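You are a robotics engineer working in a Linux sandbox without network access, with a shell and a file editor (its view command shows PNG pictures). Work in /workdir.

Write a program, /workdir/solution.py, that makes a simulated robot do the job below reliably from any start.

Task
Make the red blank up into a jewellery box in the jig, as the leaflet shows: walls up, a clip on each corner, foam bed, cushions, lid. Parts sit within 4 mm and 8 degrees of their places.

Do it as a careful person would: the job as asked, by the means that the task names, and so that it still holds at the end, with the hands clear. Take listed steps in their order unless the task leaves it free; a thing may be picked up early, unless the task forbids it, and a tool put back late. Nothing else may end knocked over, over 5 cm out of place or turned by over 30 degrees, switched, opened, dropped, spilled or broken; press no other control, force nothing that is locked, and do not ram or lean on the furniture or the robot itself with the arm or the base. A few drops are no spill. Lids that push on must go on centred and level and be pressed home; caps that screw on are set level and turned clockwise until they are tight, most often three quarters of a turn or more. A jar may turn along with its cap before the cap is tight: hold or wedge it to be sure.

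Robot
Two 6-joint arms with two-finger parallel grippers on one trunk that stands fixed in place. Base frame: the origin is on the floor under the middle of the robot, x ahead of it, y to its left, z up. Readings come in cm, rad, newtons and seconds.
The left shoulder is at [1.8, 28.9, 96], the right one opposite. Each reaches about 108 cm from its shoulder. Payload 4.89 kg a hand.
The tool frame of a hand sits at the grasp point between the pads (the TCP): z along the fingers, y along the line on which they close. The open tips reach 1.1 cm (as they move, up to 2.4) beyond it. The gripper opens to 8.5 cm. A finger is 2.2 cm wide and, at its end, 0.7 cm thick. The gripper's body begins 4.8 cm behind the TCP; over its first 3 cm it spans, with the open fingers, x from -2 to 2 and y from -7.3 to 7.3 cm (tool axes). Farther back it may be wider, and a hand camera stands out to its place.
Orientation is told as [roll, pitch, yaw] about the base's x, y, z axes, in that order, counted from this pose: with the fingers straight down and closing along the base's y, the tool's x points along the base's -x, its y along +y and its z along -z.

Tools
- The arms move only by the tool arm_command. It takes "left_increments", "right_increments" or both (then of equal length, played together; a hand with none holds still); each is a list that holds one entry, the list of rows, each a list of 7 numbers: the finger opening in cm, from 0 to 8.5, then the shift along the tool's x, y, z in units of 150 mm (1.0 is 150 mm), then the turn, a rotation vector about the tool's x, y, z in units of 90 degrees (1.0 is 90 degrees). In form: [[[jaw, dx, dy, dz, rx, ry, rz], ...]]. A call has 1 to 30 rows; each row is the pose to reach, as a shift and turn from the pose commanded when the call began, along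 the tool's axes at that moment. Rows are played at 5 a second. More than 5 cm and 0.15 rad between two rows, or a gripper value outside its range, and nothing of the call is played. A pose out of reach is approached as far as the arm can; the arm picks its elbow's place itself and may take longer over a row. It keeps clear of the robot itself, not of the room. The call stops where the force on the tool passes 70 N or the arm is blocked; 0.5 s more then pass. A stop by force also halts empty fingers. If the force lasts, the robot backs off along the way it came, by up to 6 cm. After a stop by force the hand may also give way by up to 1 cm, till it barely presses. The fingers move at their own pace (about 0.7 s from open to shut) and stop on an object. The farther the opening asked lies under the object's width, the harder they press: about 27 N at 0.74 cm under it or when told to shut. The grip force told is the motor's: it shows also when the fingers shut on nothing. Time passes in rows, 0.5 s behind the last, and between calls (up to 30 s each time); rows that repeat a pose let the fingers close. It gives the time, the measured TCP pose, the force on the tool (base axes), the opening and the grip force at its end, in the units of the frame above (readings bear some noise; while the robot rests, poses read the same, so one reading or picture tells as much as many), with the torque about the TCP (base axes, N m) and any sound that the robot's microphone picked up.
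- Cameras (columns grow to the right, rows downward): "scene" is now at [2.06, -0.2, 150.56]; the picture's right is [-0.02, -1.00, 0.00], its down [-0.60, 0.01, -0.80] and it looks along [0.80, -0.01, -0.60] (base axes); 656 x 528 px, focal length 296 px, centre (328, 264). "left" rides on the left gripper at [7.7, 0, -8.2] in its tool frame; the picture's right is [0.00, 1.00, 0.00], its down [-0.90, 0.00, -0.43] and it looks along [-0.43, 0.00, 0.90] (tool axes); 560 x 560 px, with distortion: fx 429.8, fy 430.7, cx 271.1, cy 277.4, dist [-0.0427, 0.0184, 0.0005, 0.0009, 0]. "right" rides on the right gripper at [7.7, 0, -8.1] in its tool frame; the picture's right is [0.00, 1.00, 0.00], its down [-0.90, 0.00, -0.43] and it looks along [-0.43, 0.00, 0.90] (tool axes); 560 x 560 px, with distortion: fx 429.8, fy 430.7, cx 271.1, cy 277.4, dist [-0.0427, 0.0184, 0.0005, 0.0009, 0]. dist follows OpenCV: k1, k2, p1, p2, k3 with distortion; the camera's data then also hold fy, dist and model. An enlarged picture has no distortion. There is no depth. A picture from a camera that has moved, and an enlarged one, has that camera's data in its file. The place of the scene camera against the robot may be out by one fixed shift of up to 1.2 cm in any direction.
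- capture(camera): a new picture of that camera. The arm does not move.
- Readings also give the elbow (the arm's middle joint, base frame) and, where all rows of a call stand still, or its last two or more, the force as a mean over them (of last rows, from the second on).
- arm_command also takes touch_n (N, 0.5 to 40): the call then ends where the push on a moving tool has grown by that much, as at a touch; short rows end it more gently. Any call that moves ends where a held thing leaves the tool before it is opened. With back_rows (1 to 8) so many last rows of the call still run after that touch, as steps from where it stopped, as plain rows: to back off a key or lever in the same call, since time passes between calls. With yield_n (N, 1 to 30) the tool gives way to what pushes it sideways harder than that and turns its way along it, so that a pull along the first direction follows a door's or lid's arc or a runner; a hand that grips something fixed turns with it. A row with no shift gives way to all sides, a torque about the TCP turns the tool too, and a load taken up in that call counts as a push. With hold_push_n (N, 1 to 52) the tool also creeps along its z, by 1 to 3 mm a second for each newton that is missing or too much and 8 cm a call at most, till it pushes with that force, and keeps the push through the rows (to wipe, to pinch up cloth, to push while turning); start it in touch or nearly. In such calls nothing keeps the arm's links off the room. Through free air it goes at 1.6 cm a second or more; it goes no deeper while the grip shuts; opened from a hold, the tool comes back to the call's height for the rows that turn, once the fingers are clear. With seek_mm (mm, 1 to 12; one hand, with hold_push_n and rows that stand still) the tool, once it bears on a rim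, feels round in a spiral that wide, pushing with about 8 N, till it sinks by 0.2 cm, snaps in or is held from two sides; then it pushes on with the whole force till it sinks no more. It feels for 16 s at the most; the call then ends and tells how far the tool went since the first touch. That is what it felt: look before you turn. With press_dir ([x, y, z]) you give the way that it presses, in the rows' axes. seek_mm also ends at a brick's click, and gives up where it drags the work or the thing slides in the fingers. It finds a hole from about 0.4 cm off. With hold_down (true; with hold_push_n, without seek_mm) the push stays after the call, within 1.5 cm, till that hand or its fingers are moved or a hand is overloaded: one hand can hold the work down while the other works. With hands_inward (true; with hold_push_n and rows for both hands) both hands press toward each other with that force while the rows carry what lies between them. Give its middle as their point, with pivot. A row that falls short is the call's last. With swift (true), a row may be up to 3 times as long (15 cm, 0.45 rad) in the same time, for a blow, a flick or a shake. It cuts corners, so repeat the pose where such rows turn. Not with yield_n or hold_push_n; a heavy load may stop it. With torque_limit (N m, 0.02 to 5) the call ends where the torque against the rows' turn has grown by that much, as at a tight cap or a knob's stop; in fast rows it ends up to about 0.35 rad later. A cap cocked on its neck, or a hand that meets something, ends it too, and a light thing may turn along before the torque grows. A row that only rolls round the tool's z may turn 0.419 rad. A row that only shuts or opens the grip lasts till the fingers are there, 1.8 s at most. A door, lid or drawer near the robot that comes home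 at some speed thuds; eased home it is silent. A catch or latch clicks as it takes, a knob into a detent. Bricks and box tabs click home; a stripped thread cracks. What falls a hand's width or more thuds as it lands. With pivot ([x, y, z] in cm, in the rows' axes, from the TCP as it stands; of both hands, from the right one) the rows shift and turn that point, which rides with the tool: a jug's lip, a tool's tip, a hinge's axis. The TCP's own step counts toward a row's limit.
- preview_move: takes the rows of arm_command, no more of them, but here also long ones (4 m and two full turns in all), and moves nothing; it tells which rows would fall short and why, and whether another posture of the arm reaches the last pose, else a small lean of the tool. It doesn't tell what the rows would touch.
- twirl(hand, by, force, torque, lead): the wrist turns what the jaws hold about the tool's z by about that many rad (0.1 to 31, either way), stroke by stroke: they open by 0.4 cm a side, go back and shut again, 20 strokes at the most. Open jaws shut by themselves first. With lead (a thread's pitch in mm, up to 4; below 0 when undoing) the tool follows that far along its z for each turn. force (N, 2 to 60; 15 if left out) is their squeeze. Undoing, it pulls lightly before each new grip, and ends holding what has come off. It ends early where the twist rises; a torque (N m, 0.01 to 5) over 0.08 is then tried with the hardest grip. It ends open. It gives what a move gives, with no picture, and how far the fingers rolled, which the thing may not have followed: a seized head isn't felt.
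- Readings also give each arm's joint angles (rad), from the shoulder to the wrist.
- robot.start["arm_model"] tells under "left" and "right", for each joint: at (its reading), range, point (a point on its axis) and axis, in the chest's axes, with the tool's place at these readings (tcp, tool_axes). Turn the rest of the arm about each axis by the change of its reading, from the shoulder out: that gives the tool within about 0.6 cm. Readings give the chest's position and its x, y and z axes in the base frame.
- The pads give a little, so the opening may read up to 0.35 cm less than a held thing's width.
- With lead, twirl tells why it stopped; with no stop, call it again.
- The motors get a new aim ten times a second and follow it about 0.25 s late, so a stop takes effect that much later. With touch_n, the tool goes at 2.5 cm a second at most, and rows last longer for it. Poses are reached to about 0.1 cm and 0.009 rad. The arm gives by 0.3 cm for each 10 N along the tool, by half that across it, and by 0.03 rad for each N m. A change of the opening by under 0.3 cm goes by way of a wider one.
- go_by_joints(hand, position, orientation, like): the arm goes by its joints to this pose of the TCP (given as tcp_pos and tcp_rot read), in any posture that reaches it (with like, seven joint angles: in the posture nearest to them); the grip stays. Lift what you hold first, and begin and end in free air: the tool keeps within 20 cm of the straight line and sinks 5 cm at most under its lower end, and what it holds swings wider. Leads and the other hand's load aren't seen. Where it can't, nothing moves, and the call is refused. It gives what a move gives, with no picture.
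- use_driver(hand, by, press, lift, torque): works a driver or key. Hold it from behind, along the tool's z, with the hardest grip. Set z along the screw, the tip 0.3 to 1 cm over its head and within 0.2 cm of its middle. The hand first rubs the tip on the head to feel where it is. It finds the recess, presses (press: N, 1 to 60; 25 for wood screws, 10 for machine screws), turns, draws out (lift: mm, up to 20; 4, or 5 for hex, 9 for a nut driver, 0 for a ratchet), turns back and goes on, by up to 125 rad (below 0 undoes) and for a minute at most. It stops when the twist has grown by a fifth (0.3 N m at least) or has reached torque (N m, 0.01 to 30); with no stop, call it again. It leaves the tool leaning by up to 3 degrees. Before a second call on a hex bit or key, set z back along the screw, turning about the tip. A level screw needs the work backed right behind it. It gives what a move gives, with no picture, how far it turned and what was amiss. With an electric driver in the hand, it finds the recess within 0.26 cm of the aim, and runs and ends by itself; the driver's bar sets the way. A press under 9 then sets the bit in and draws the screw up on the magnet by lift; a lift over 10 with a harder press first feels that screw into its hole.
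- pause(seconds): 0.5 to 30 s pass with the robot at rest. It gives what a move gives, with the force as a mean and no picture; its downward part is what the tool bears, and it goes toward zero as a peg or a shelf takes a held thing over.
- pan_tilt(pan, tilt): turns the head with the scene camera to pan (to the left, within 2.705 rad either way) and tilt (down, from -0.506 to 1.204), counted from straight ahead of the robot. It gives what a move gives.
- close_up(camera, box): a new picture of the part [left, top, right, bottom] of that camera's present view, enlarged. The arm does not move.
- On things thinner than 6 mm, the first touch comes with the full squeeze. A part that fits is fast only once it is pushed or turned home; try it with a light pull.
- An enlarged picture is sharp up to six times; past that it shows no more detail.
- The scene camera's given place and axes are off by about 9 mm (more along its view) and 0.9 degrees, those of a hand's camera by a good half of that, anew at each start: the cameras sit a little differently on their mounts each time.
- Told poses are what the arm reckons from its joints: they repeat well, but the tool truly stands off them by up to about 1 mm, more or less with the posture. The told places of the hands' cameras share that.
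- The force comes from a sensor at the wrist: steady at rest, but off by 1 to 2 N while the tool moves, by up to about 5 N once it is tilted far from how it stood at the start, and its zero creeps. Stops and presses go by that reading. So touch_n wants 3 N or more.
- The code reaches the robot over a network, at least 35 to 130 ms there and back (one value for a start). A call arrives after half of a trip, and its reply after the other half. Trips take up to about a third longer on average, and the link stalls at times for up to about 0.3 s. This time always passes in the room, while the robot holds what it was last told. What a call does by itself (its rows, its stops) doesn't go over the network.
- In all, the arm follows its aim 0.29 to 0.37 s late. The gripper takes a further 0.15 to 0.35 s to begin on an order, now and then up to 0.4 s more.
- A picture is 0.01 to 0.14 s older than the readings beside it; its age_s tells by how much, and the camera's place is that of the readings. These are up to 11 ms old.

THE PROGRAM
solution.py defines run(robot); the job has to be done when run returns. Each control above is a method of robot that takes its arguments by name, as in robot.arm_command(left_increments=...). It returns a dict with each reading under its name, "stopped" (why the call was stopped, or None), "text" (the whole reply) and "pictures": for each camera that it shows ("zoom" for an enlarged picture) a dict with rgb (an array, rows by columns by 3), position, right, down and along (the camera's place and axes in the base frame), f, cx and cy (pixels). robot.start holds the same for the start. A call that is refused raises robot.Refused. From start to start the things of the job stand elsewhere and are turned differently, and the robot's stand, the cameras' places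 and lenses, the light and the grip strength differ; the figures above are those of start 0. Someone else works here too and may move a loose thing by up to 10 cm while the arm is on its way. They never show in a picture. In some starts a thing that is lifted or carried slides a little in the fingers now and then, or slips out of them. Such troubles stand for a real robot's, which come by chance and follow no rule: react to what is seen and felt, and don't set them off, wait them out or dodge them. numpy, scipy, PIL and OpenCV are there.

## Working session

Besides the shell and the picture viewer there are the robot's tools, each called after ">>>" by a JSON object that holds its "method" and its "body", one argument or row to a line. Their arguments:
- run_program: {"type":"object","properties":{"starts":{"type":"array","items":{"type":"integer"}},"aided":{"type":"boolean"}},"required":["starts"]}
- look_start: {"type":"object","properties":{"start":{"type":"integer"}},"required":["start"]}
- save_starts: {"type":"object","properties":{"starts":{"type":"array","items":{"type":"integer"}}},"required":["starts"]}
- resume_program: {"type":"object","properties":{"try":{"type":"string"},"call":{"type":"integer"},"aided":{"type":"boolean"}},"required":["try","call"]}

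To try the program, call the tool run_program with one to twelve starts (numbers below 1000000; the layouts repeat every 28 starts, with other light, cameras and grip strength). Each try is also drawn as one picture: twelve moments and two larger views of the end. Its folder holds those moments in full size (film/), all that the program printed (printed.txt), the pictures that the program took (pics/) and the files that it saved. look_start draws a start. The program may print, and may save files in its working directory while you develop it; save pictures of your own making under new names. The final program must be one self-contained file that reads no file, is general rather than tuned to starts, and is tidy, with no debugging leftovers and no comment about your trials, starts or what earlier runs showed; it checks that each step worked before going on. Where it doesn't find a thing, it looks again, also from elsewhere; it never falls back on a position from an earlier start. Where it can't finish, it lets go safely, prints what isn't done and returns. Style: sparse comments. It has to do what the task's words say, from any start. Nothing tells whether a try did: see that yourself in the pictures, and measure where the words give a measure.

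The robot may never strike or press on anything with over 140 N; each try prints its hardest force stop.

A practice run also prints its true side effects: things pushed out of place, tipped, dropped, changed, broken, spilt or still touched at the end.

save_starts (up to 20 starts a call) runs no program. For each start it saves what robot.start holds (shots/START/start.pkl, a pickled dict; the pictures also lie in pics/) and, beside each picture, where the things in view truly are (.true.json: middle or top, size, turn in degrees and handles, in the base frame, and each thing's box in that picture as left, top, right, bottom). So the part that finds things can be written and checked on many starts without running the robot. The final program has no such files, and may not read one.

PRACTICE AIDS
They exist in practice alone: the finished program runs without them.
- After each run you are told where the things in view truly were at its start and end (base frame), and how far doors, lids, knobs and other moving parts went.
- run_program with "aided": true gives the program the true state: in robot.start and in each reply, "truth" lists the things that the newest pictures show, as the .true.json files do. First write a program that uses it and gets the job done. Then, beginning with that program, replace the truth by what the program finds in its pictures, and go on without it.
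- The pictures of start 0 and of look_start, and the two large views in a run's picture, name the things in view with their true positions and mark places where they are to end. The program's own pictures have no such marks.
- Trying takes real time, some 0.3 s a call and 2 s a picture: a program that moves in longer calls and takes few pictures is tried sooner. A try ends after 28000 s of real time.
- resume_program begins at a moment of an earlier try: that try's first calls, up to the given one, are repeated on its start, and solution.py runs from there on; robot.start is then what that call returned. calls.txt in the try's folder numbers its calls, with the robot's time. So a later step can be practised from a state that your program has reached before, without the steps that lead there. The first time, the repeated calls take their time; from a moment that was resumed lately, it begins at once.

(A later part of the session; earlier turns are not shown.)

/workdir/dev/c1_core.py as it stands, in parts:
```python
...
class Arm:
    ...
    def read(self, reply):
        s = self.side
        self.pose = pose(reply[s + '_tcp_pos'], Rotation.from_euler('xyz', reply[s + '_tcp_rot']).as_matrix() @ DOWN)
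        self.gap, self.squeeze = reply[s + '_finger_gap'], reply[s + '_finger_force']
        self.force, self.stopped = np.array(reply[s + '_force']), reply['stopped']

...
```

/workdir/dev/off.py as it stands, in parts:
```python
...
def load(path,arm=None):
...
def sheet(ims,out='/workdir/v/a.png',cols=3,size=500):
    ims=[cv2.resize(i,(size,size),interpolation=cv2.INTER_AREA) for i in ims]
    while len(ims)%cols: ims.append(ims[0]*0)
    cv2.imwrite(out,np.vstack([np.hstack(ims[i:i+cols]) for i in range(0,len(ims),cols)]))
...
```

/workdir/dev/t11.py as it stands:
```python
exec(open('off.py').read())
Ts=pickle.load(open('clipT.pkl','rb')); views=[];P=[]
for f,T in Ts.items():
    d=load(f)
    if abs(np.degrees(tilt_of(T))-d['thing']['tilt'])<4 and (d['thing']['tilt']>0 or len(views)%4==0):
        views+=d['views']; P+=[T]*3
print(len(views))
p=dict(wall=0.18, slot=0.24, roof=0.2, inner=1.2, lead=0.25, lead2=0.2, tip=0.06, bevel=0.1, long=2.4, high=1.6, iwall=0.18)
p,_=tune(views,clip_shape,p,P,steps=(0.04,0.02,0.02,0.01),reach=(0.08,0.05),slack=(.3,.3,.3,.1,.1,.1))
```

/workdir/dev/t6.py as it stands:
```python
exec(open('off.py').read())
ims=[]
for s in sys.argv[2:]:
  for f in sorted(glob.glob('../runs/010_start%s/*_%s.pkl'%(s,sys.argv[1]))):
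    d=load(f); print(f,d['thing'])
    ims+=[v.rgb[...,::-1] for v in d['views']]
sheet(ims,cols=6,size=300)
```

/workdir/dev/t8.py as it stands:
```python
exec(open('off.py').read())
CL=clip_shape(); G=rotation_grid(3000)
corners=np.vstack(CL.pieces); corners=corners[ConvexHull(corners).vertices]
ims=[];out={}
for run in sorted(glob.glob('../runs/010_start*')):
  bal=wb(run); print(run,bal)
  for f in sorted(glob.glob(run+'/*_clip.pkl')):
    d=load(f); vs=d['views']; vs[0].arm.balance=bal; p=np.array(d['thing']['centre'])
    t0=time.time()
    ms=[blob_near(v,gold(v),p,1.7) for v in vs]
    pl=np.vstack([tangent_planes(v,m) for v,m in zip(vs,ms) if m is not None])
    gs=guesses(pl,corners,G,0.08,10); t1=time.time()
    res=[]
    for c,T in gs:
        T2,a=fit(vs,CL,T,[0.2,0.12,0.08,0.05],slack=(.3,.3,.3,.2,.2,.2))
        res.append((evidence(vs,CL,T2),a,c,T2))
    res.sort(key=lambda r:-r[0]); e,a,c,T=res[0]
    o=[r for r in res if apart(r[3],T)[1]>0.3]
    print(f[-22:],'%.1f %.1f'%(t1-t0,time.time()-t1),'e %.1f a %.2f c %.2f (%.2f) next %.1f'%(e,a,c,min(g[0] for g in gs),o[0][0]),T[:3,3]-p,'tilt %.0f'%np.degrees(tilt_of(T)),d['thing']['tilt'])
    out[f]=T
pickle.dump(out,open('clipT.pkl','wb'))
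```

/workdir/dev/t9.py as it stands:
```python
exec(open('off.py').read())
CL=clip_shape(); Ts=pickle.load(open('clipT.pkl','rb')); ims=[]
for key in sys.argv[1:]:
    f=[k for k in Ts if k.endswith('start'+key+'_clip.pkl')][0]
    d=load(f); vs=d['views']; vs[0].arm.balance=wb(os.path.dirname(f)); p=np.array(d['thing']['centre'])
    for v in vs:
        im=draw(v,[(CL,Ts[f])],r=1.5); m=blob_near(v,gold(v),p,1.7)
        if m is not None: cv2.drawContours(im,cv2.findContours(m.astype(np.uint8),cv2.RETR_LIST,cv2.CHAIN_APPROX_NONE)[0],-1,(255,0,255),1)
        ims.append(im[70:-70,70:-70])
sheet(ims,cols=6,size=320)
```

```bash
cd /workdir/dev; sed -i 's/^def clip_shape(.*/def clip_shape(wall=0.26, slot=0.24, roof=0.26, inner=1.12, lead=0.3, lead2=0.25, tip=0.09, bevel=0.11, long=2.4, high=1.6, iwall=0.22):/' c2_shapes.py; python t8.py | cut -c1-130; sed -i 's/^p=dict.*/p=dict(wall=0.26, slot=0.24, roof=0.26, inner=1.12, lead=0.3, lead2=0.25, tip=0.09, bevel=0.11, long=2.4, high=1.6, iwall=0.22)/' t11.py; python t11.py;  python t9.py 12/0041 21/0047 4/0041 4/0035 8/0035 19/0047
```

```text
../runs/010_start0 [0.943 0.976 1.093]
0_start0/0035_clip.pkl 0.1 0.5 e 10.4 a 0.68 c 0.39 (0.39) next 0.2 [ 0.031  0.082 -0.04 ] tilt 0 0
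0_start0/0041_clip.pkl 0.1 0.5 e 12.5 a 0.59 c 0.41 (0.41) next 4.4 [ 0.034  0.058 -0.02 ] tilt 180 180
0_start0/0047_clip.pkl 0.1 0.5 e 10.0 a 0.64 c 0.29 (0.29) next -2.8 [ 0.04   0.029 -0.046] tilt 1 0
0_start0/0065_clip.pkl 0.1 0.5 e 9.0 a 0.60 c 0.25 (0.25) next -0.9 [-0.015  0.025  0.007] tilt 1 0
../runs/010_start1 [1.021 0.978 1.003]
0_start1/0041_clip.pkl 0.1 0.5 e 8.5 a 0.57 c 0.39 (0.30) next -0.1 [-0.138  0.052 -0.029] tilt 1 0
0_start1/0053_clip.pkl 0.1 0.5 e 7.9 a 0.54 c 0.32 (0.32) next 0.8 [-0.043 -0.001  0.011] tilt 1 0
0_start1/0059_clip.pkl 0.1 0.5 e 5.8 a 0.41 c 0.21 (0.21) next 2.7 [-0.024  0.066 -0.078] tilt 91 90
0_start1/0065_clip.pkl 0.1 0.5 e 8.3 a 0.54 c 0.28 (0.28) next 1.6 [-0.036  0.106  0.01 ] tilt 90 90
../runs/010_start12 [1.012 0.979 1.009]
_start12/0035_clip.pkl 0.1 0.4 e 10.1 a 0.66 c 0.96 (0.96) next 1.9 [-0.068 -0.106 -0.13 ] tilt 2 0
_start12/0041_clip.pkl 0.1 0.4 e 10.3 a 0.50 c 1.10 (0.93) next 4.3 [-0.057 -0.09  -0.187] tilt 176 180
_start12/0053_clip.pkl 0.1 0.4 e 7.1 a 0.60 c 1.03 (0.97) next 3.6 [-0.011 -0.068 -0.158] tilt 2 0
_start12/0071_clip.pkl 0.1 0.4 e 9.3 a 0.65 c 0.31 (0.31) next -0.3 [-0.105 -0.089 -0.082] tilt 1 0
../runs/010_start16 [0.993 0.997 1.01 ]
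_start16/0041_clip.pkl 0.1 0.4 e 7.0 a 0.54 c 0.31 (0.29) next 0.9 [-0.013 -0.012  0.07 ] tilt 2 0
_start16/0053_clip.pkl 0.1 0.4 e 5.4 a 0.44 c 0.60 (0.60) next 3.9 [ 0.012  0.007 -0.002] tilt 89 90
_start16/0059_clip.pkl 0.1 0.4 e 7.1 a 0.54 c 0.23 (0.23) next 1.7 [-0.003 -0.049  0.072] tilt 2 0
_start16/0071_clip.pkl 0.1 0.4 e 9.4 a 0.60 c 0.30 (0.30) next 3.1 [-0.05  -0.039  0.123] tilt 1 0
../runs/010_start19 [0.993 0.975 1.034]
_start19/0035_clip.pkl 0.1 0.3 e 5.5 a 0.48 c 0.26 (0.22) next 2.9 [-0.018  0.071 -0.131] tilt 89 90
_start19/0041_clip.pkl 0.1 0.4 e 10.7 a 0.67 c 0.26 (0.26) next 1.9 [-0.047 -0.021 -0.01 ] tilt 1 0
_start19/0047_clip.pkl 0.1 0.4 e 7.2 a 0.51 c 0.97 (0.90) next 1.2 [ 0.005  0.054 -0.084] tilt 120 121
_start19/0059_clip.pkl 0.1 0.5 e 10.3 a 0.65 c 0.28 (0.28) next 0.9 [ 0.017 -0.034  0.016] tilt 0 0
../runs/010_start21 [0.945 1.015 1.046]
_start21/0035_clip.pkl 0.1 0.4 e 6.2 a 0.55 c 0.35 (0.35) next -1.3 [ 0.088 -0.025 -0.022] tilt 1 0
_start21/0047_clip.pkl 0.1 0.3 e 7.4 a 0.55 c 0.20 (0.11) next 3.7 [ 0.055 -0.013 -0.088] tilt 41 41
_start21/0053_clip.pkl 0.1 0.4 e 7.8 a 0.54 c 0.29 (0.29) next 0.3 [ 0.037 -0.049  0.025] tilt 0 0
_start21/0065_clip.pkl 0.1 0.4 e 7.6 a 0.53 c 0.33 (0.33) next -0.7 [-0.01  -0.025  0.054] tilt 0 0
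../runs/010_start27 [1.02  1.007 0.974]
_start27/0041_clip.pkl 0.1 0.4 e 5.3 a 0.51 c 0.46 (0.36) next -0.5 [ 0.011 -0.005 -0.02 ] tilt 1 0
_start27/0047_clip.pkl 0.1 0.4 e 5.9 a 0.48 c 0.34 (0.34) next -2.3 [0.091 0.005 0.014] tilt 1 0
_start27/0053_clip.pkl 0.1 0.3 e 4.1 a 0.44 c 0.22 (0.22) next 1.9 [-0.03   0.037 -0.017] tilt 89 90
_start27/0059_clip.pkl 0.1 0.3 e 6.1 a 0.49 c 0.41 (0.37) next -1.2 [ 0.027 -0.033 -0.011] tilt 1 0
../runs/010_start4 [1.026 0.979 0.996]
0_start4/0035_clip.pkl 0.1 0.3 e 11.7 a 0.55 c 0.88 (0.74) next 2.0 [ 0.07   0.062 -0.002] tilt 178 180
0_start4/0041_clip.pkl 0.1 0.3 e 11.0 a 0.59 c 1.13 (1.09) next -1.5 [-0.035 -0.035 -0.057] tilt 90 90
0_start4/0059_clip.pkl 0.1 0.3 e 8.9 a 0.63 c 0.47 (0.29) next 2.4 [ 0.053 -0.074  0.066] tilt 1 0
0_start4/0065_clip.pkl 0.1 0.4 e 9.8 a 0.67 c 0.27 (0.27) next -0.0 [-0.031  0.038  0.031] tilt 1 0
../runs/010_start5 [0.937 0.991 1.082]
0_start5/0035_clip.pkl 0.1 0.5 e 8.9 a 0.62 c 0.37 (0.37) next 0.2 [ 0.005 -0.138 -0.007] tilt 0 0
0_start5/0041_clip.pkl 0.1 0.5 e 8.7 a 0.60 c 0.27 (0.27) next 0.4 [ 0.014 -0.018 -0.023] tilt 1 0
0_start5/0047_clip.pkl 0.1 0.5 e 10.3 a 0.71 c 0.24 (0.24) next 1.9 [ 0.049 -0.118  0.007] tilt 28 28
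0_start5/0053_clip.pkl 0.1 0.5 e 7.5 a 0.52 c 0.32 (0.32) next -0.1 [-0.039 -0.064  0.051] tilt 0 0
../runs/010_start8 [1.027 0.988 0.986]
0_start8/0035_clip.pkl 0.1 0.5 e 9.3 a 0.62 c 0.55 (0.53) next -0.9 [ 0.008 -0.041 -0.008] tilt 54 53
0_start8/0041_clip.pkl 0.1 0.5 e 7.8 a 0.55 c 0.29 (0.29) next -0.8 [-0.02  -0.11   0.053] tilt 1 0
0_start8/0047_clip.pkl 0.1 0.4 e 6.6 a 0.54 c 0.17 (0.17) next 1.9 [-0.012 -0.067 -0.019] tilt 89 90
0_start8/0065_clip.pkl 0.1 0.4 e 9.6 a 0.63 c 0.23 (0.23) next 2.2 [-0.018 -0.066  0.068] tilt 1 0
57
0.04 0.5226839 {'wall': 0.26, 'slot': 0.24, 'roof': 0.26, 'inner': 1.12, 'lead': 0.3, 'lead2': 0.25, 'tip': 0.09, 'bevel': 0.11, 'long': 2.4, 'high': 1.6, 'iwall': 0.22}
0.02 0.5339269 {'wall': 0.26, 'slot': 0.24, 'roof': 0.26, 'inner': 1.12, 'lead': 0.28, 'lead2': 0.27, 'tip': 0.09, 'bevel': 0.11, 'long': 2.4, 'high': 1.6, 'iwall': 0.22}
0.02 0.53940195 {'wall': 0.26, 'slot': 0.24, 'roof': 0.26, 'inner': 1.12, 'lead': 0.28, 'lead2': 0.27, 'tip': 0.09, 'bevel': 0.11, 'long': 2.4, 'high': 1.6, 'iwall': 0.22}
0.01 0.54199857 {'wall': 0.26, 'slot': 0.24, 'roof': 0.25, 'inner': 1.12, 'lead': 0.28, 'lead2': 0.27, 'tip': 0.09, 'bevel': 0.11, 'long': 2.4, 'high': 1.6, 'iwall': 0.22}
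```

View /workdir/v/a.png

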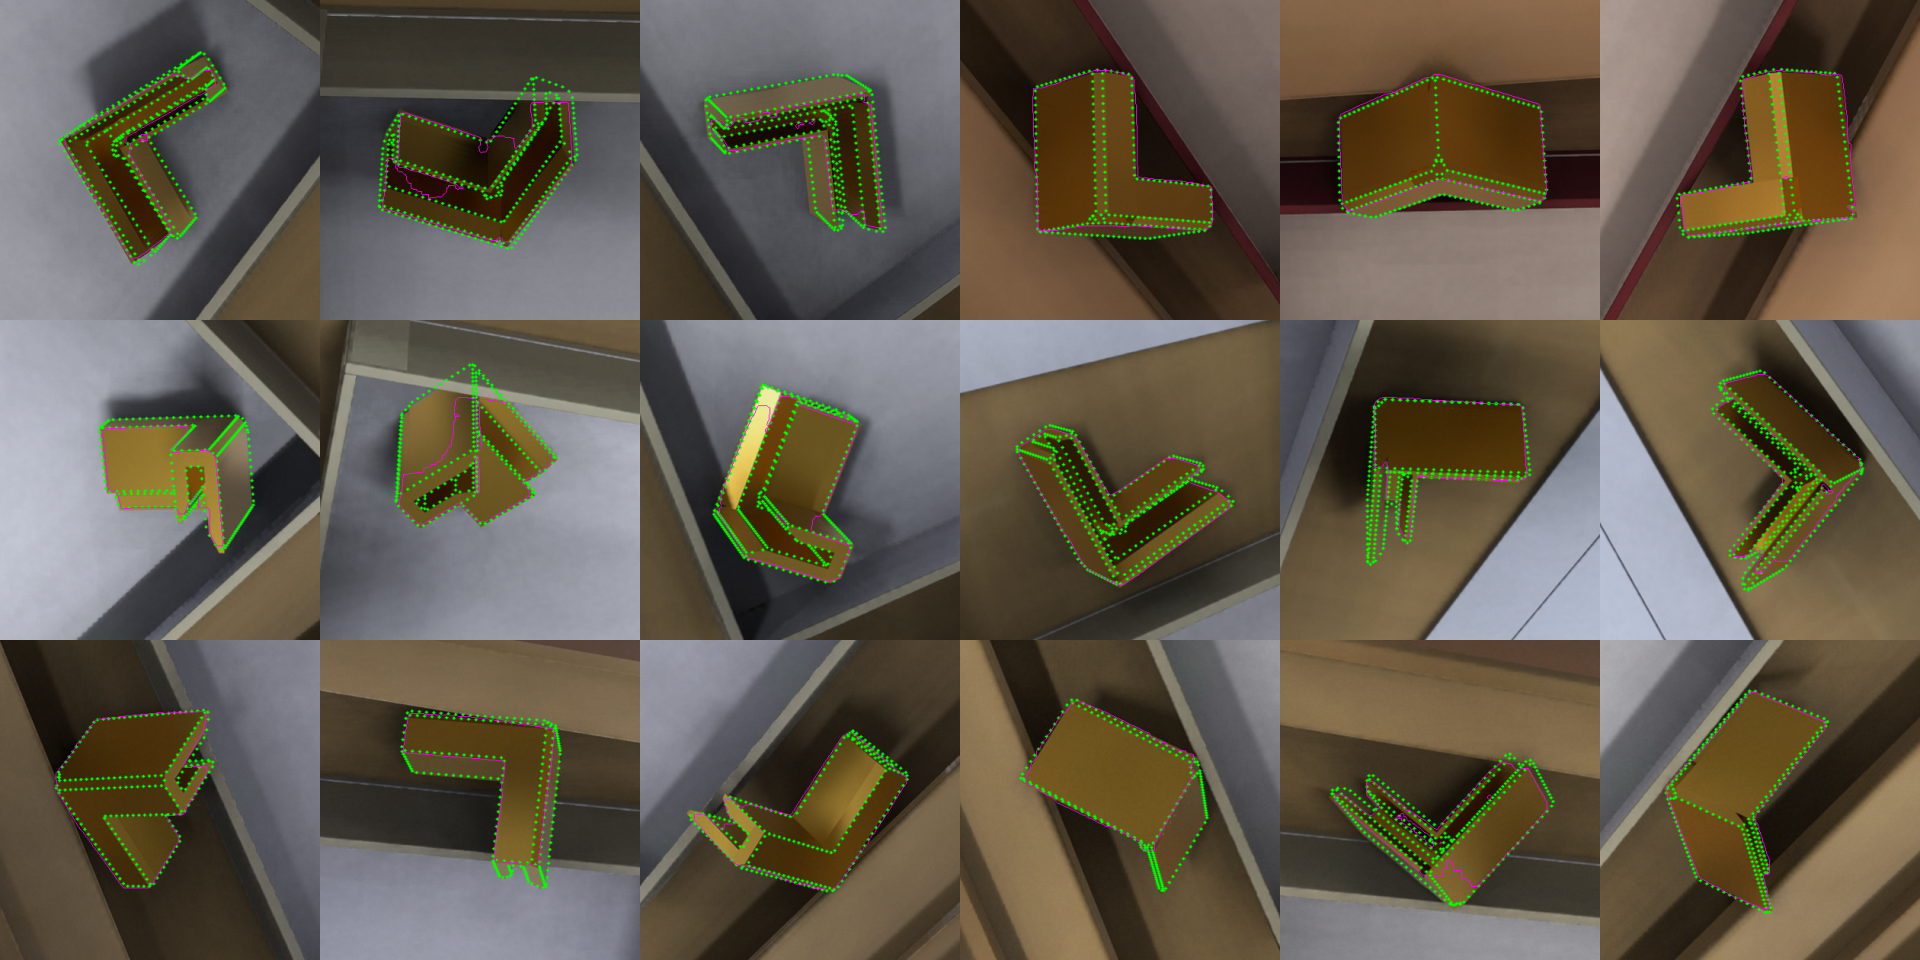

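```bash
cd /workdir/dev; sed -i 's/^def clip_shape(.*/def clip_shape(wall=0.26, slot=0.24, roof=0.25, inner=1.12, lead=0.28, lead2=0.27, tip=0.09, bevel=0.11, long=2.4, high=1.6, iwall=0.22):/' c2_shapes.py; python t6.py cushion 0 5 8 12 21 27
```

```text
../runs/010_start0/0053_cushion.pkl {'name': 'ring cushion', 'centre': [87.4, -31.8, 75.7], 'size': [3.6, 6.3, 2.7], 'yaw': 104.0, 'tilt': 0, 'foot_top_z': [74.4, 77.1]}
../runs/010_start0/0059_cushion.pkl {'name': 'ring cushion', 'centre': [99.5, -34.2, 75.0], 'size': [3.6, 6.3, 2.7], 'yaw': 103.0, 'tilt': 33, 'foot_top_z': [72.9, 77.1]}
../runs/010_start5/0065_cushion.pkl {'name': 'ring cushion', 'centre': [70.1, -39.1, 75.7], 'size': [3.6, 6.3, 2.7], 'yaw': -14.0, 'tilt': 0, 'foot_top_z': [74.4, 77.1]}
../runs/010_start5/0071_cushion.pkl {'name': 'ring cushion', 'centre': [76.8, -49.6, 74.8], 'size': [3.6, 6.3, 2.7], 'yaw': 80.0, 'tilt': 90, 'foot_top_z': [73.0, 76.5]}
../runs/010_start8/0053_cushion.pkl {'name': 'ring cushion', 'centre': [99.3, -29.6, 75.8], 'size': [3.6, 6.3, 2.7], 'yaw': -51.0, 'tilt': 26, 'foot_top_z': [73.1, 78.4]}
../runs/010_start8/0059_cushion.pkl {'name': 'ring cushion', 'centre': [79.7, -30.5, 75.7], 'size': [3.6, 6.3, 2.7], 'yaw': 100.0, 'tilt': 0, 'foot_top_z': [74.4, 77.1]}
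../runs/010_start12/0047_cushion.pkl {'name': 'ring cushion', 'centre': [74.1, -14.4, 75.7], 'size': [3.6, 6.3, 2.7], 'yaw': -20.0, 'tilt': 0, 'foot_top_z': [74.4, 77.1]}
../runs/010_start12/0059_cushion.pkl {'name': 'ring cushion', 'centre': [75.6, -33.4, 75.7], 'size': [3.6, 6.3, 2.7], 'yaw': 43.0, 'tilt': 0, 'foot_top_z': [74.4, 77.1]}
../runs/010_start21/0041_cushion.pkl {'name': 'ring cushion', 'centre': [75.4, -22.8, 75.7], 'size': [3.6, 6.3, 2.7], 'yaw': -160.0, 'tilt': 0, 'foot_top_z': [74.4, 77.1]}
../runs/010_start21/0059_cushion.pkl {'name': 'ring cushion', 'centre': [93.8, -48.5, 75.7], 'size': [3.6, 6.3, 2.7], 'yaw': -157.0, 'tilt': 0, 'foot_top_z': [74.4, 77.1]}
../runs/010_start27/0035_cushion.pkl {'name': 'ring cushion', 'centre': [99.5, -7.3, 74.5], 'size': [3.6, 6.3, 2.7], 'yaw': 107.0, 'tilt': 0, 'foot_top_z': [73.2, 75.9]}
../runs/010_start27/0065_cushion.pkl {'name': 'ring cushion', 'centre': [97.7, -35.1, 75.9], 'size': [3.6, 6.3, 2.7], 'yaw': -66.0, 'tilt': 0, 'foot_top_z': [74.6, 77.3]}
```

View /workdir/v/a.png

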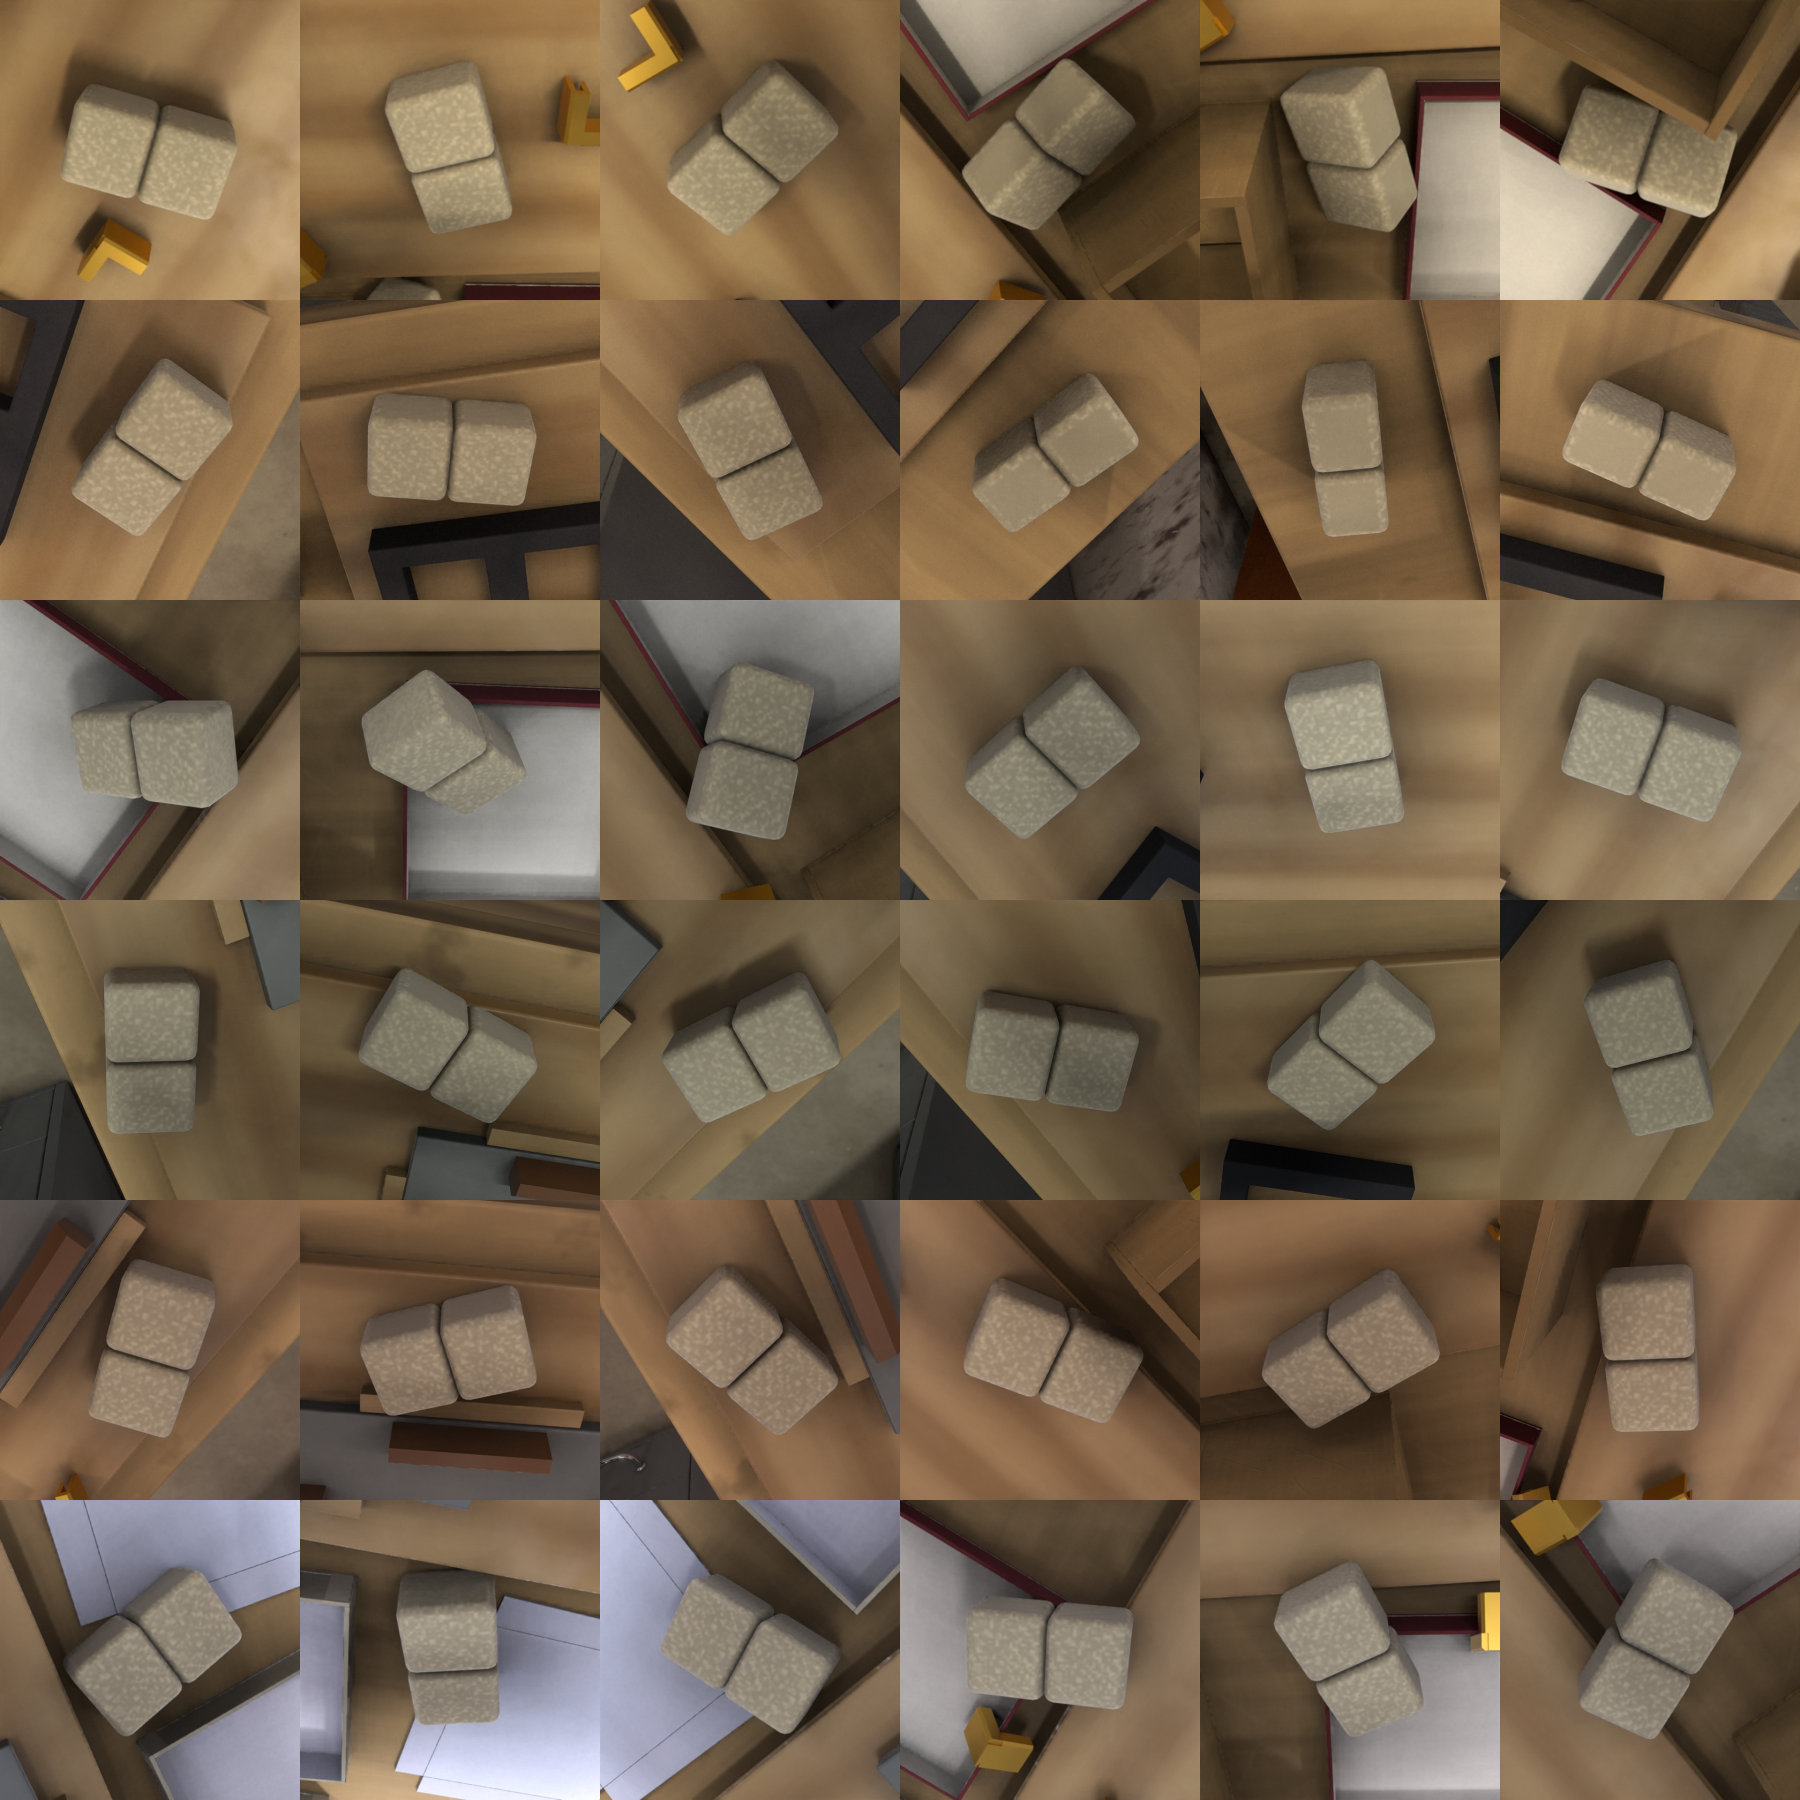

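```bash
cd /workdir/dev; cat > t7.py <<'E'
exec(open('off.py').read())
ims=[]
for f,k in [('5/0071',0),('5/0071',1),('5/0071',2),('0/0059',0),('0/0059',1),('8/0053',1)]:
    d=load('../runs/010_start%s_cushion.pkl'%f)
    v=d['views'][k]; print(v.rgb.shape,v.f)
    im=v.rgb[...,::-1]; n=im.shape[0]; im=im[n//6:-n//6,n//6:-n//6]
    ims.append(cv2.resize((255*(im/255.)**0.8).astype(np.uint8),(600,600),interpolation=cv2.INTER_CUBIC))
sheet(ims,cols=3,size=600)
E
python t7.py; cp ../v/a.png ../v/b.png; python t6.py bed 0 1 4 16 > /dev/null; cp ../v/a.png ../v/c.png; python t6.py lid 0 1 8 16
```

```text
(560, 560, 3) 1017.4
(560, 560, 3) 1021.8
(560, 560, 3) 1017.4
(560, 560, 3) 1021.8
(560, 560, 3) 1021.8
(560, 560, 3) 1017.4
../runs/010_start0/0090_lid.pkl {'name': 'ribboned lid', 'centre': [84.5, 31.0, 76.1], 'size': [14.5, 11.5, 3.5], 'yaw': -173.0, 'tilt': 0, 'foot_top_z': [74.4, 77.9]}
../runs/010_start1/0090_lid.pkl {'name': 'ribboned lid', 'centre': [85.9, 17.1, 76.1], 'size': [14.5, 11.5, 3.5], 'yaw': -22.0, 'tilt': 0, 'foot_top_z': [74.4, 77.9]}
../runs/010_start8/0090_lid.pkl {'name': 'ribboned lid', 'centre': [90.2, 29.2, 76.1], 'size': [14.5, 11.5, 3.5], 'yaw': -154.0, 'tilt': 9, 'foot_top_z': [73.0, 79.3]}
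../runs/010_start16/0090_lid.pkl {'name': 'ribboned lid', 'centre': [78.1, 45.0, 75.8], 'size': [14.5, 11.5, 3.5], 'yaw': -88.0, 'tilt': 8, 'foot_top_z': [73.0, 78.6]}
```

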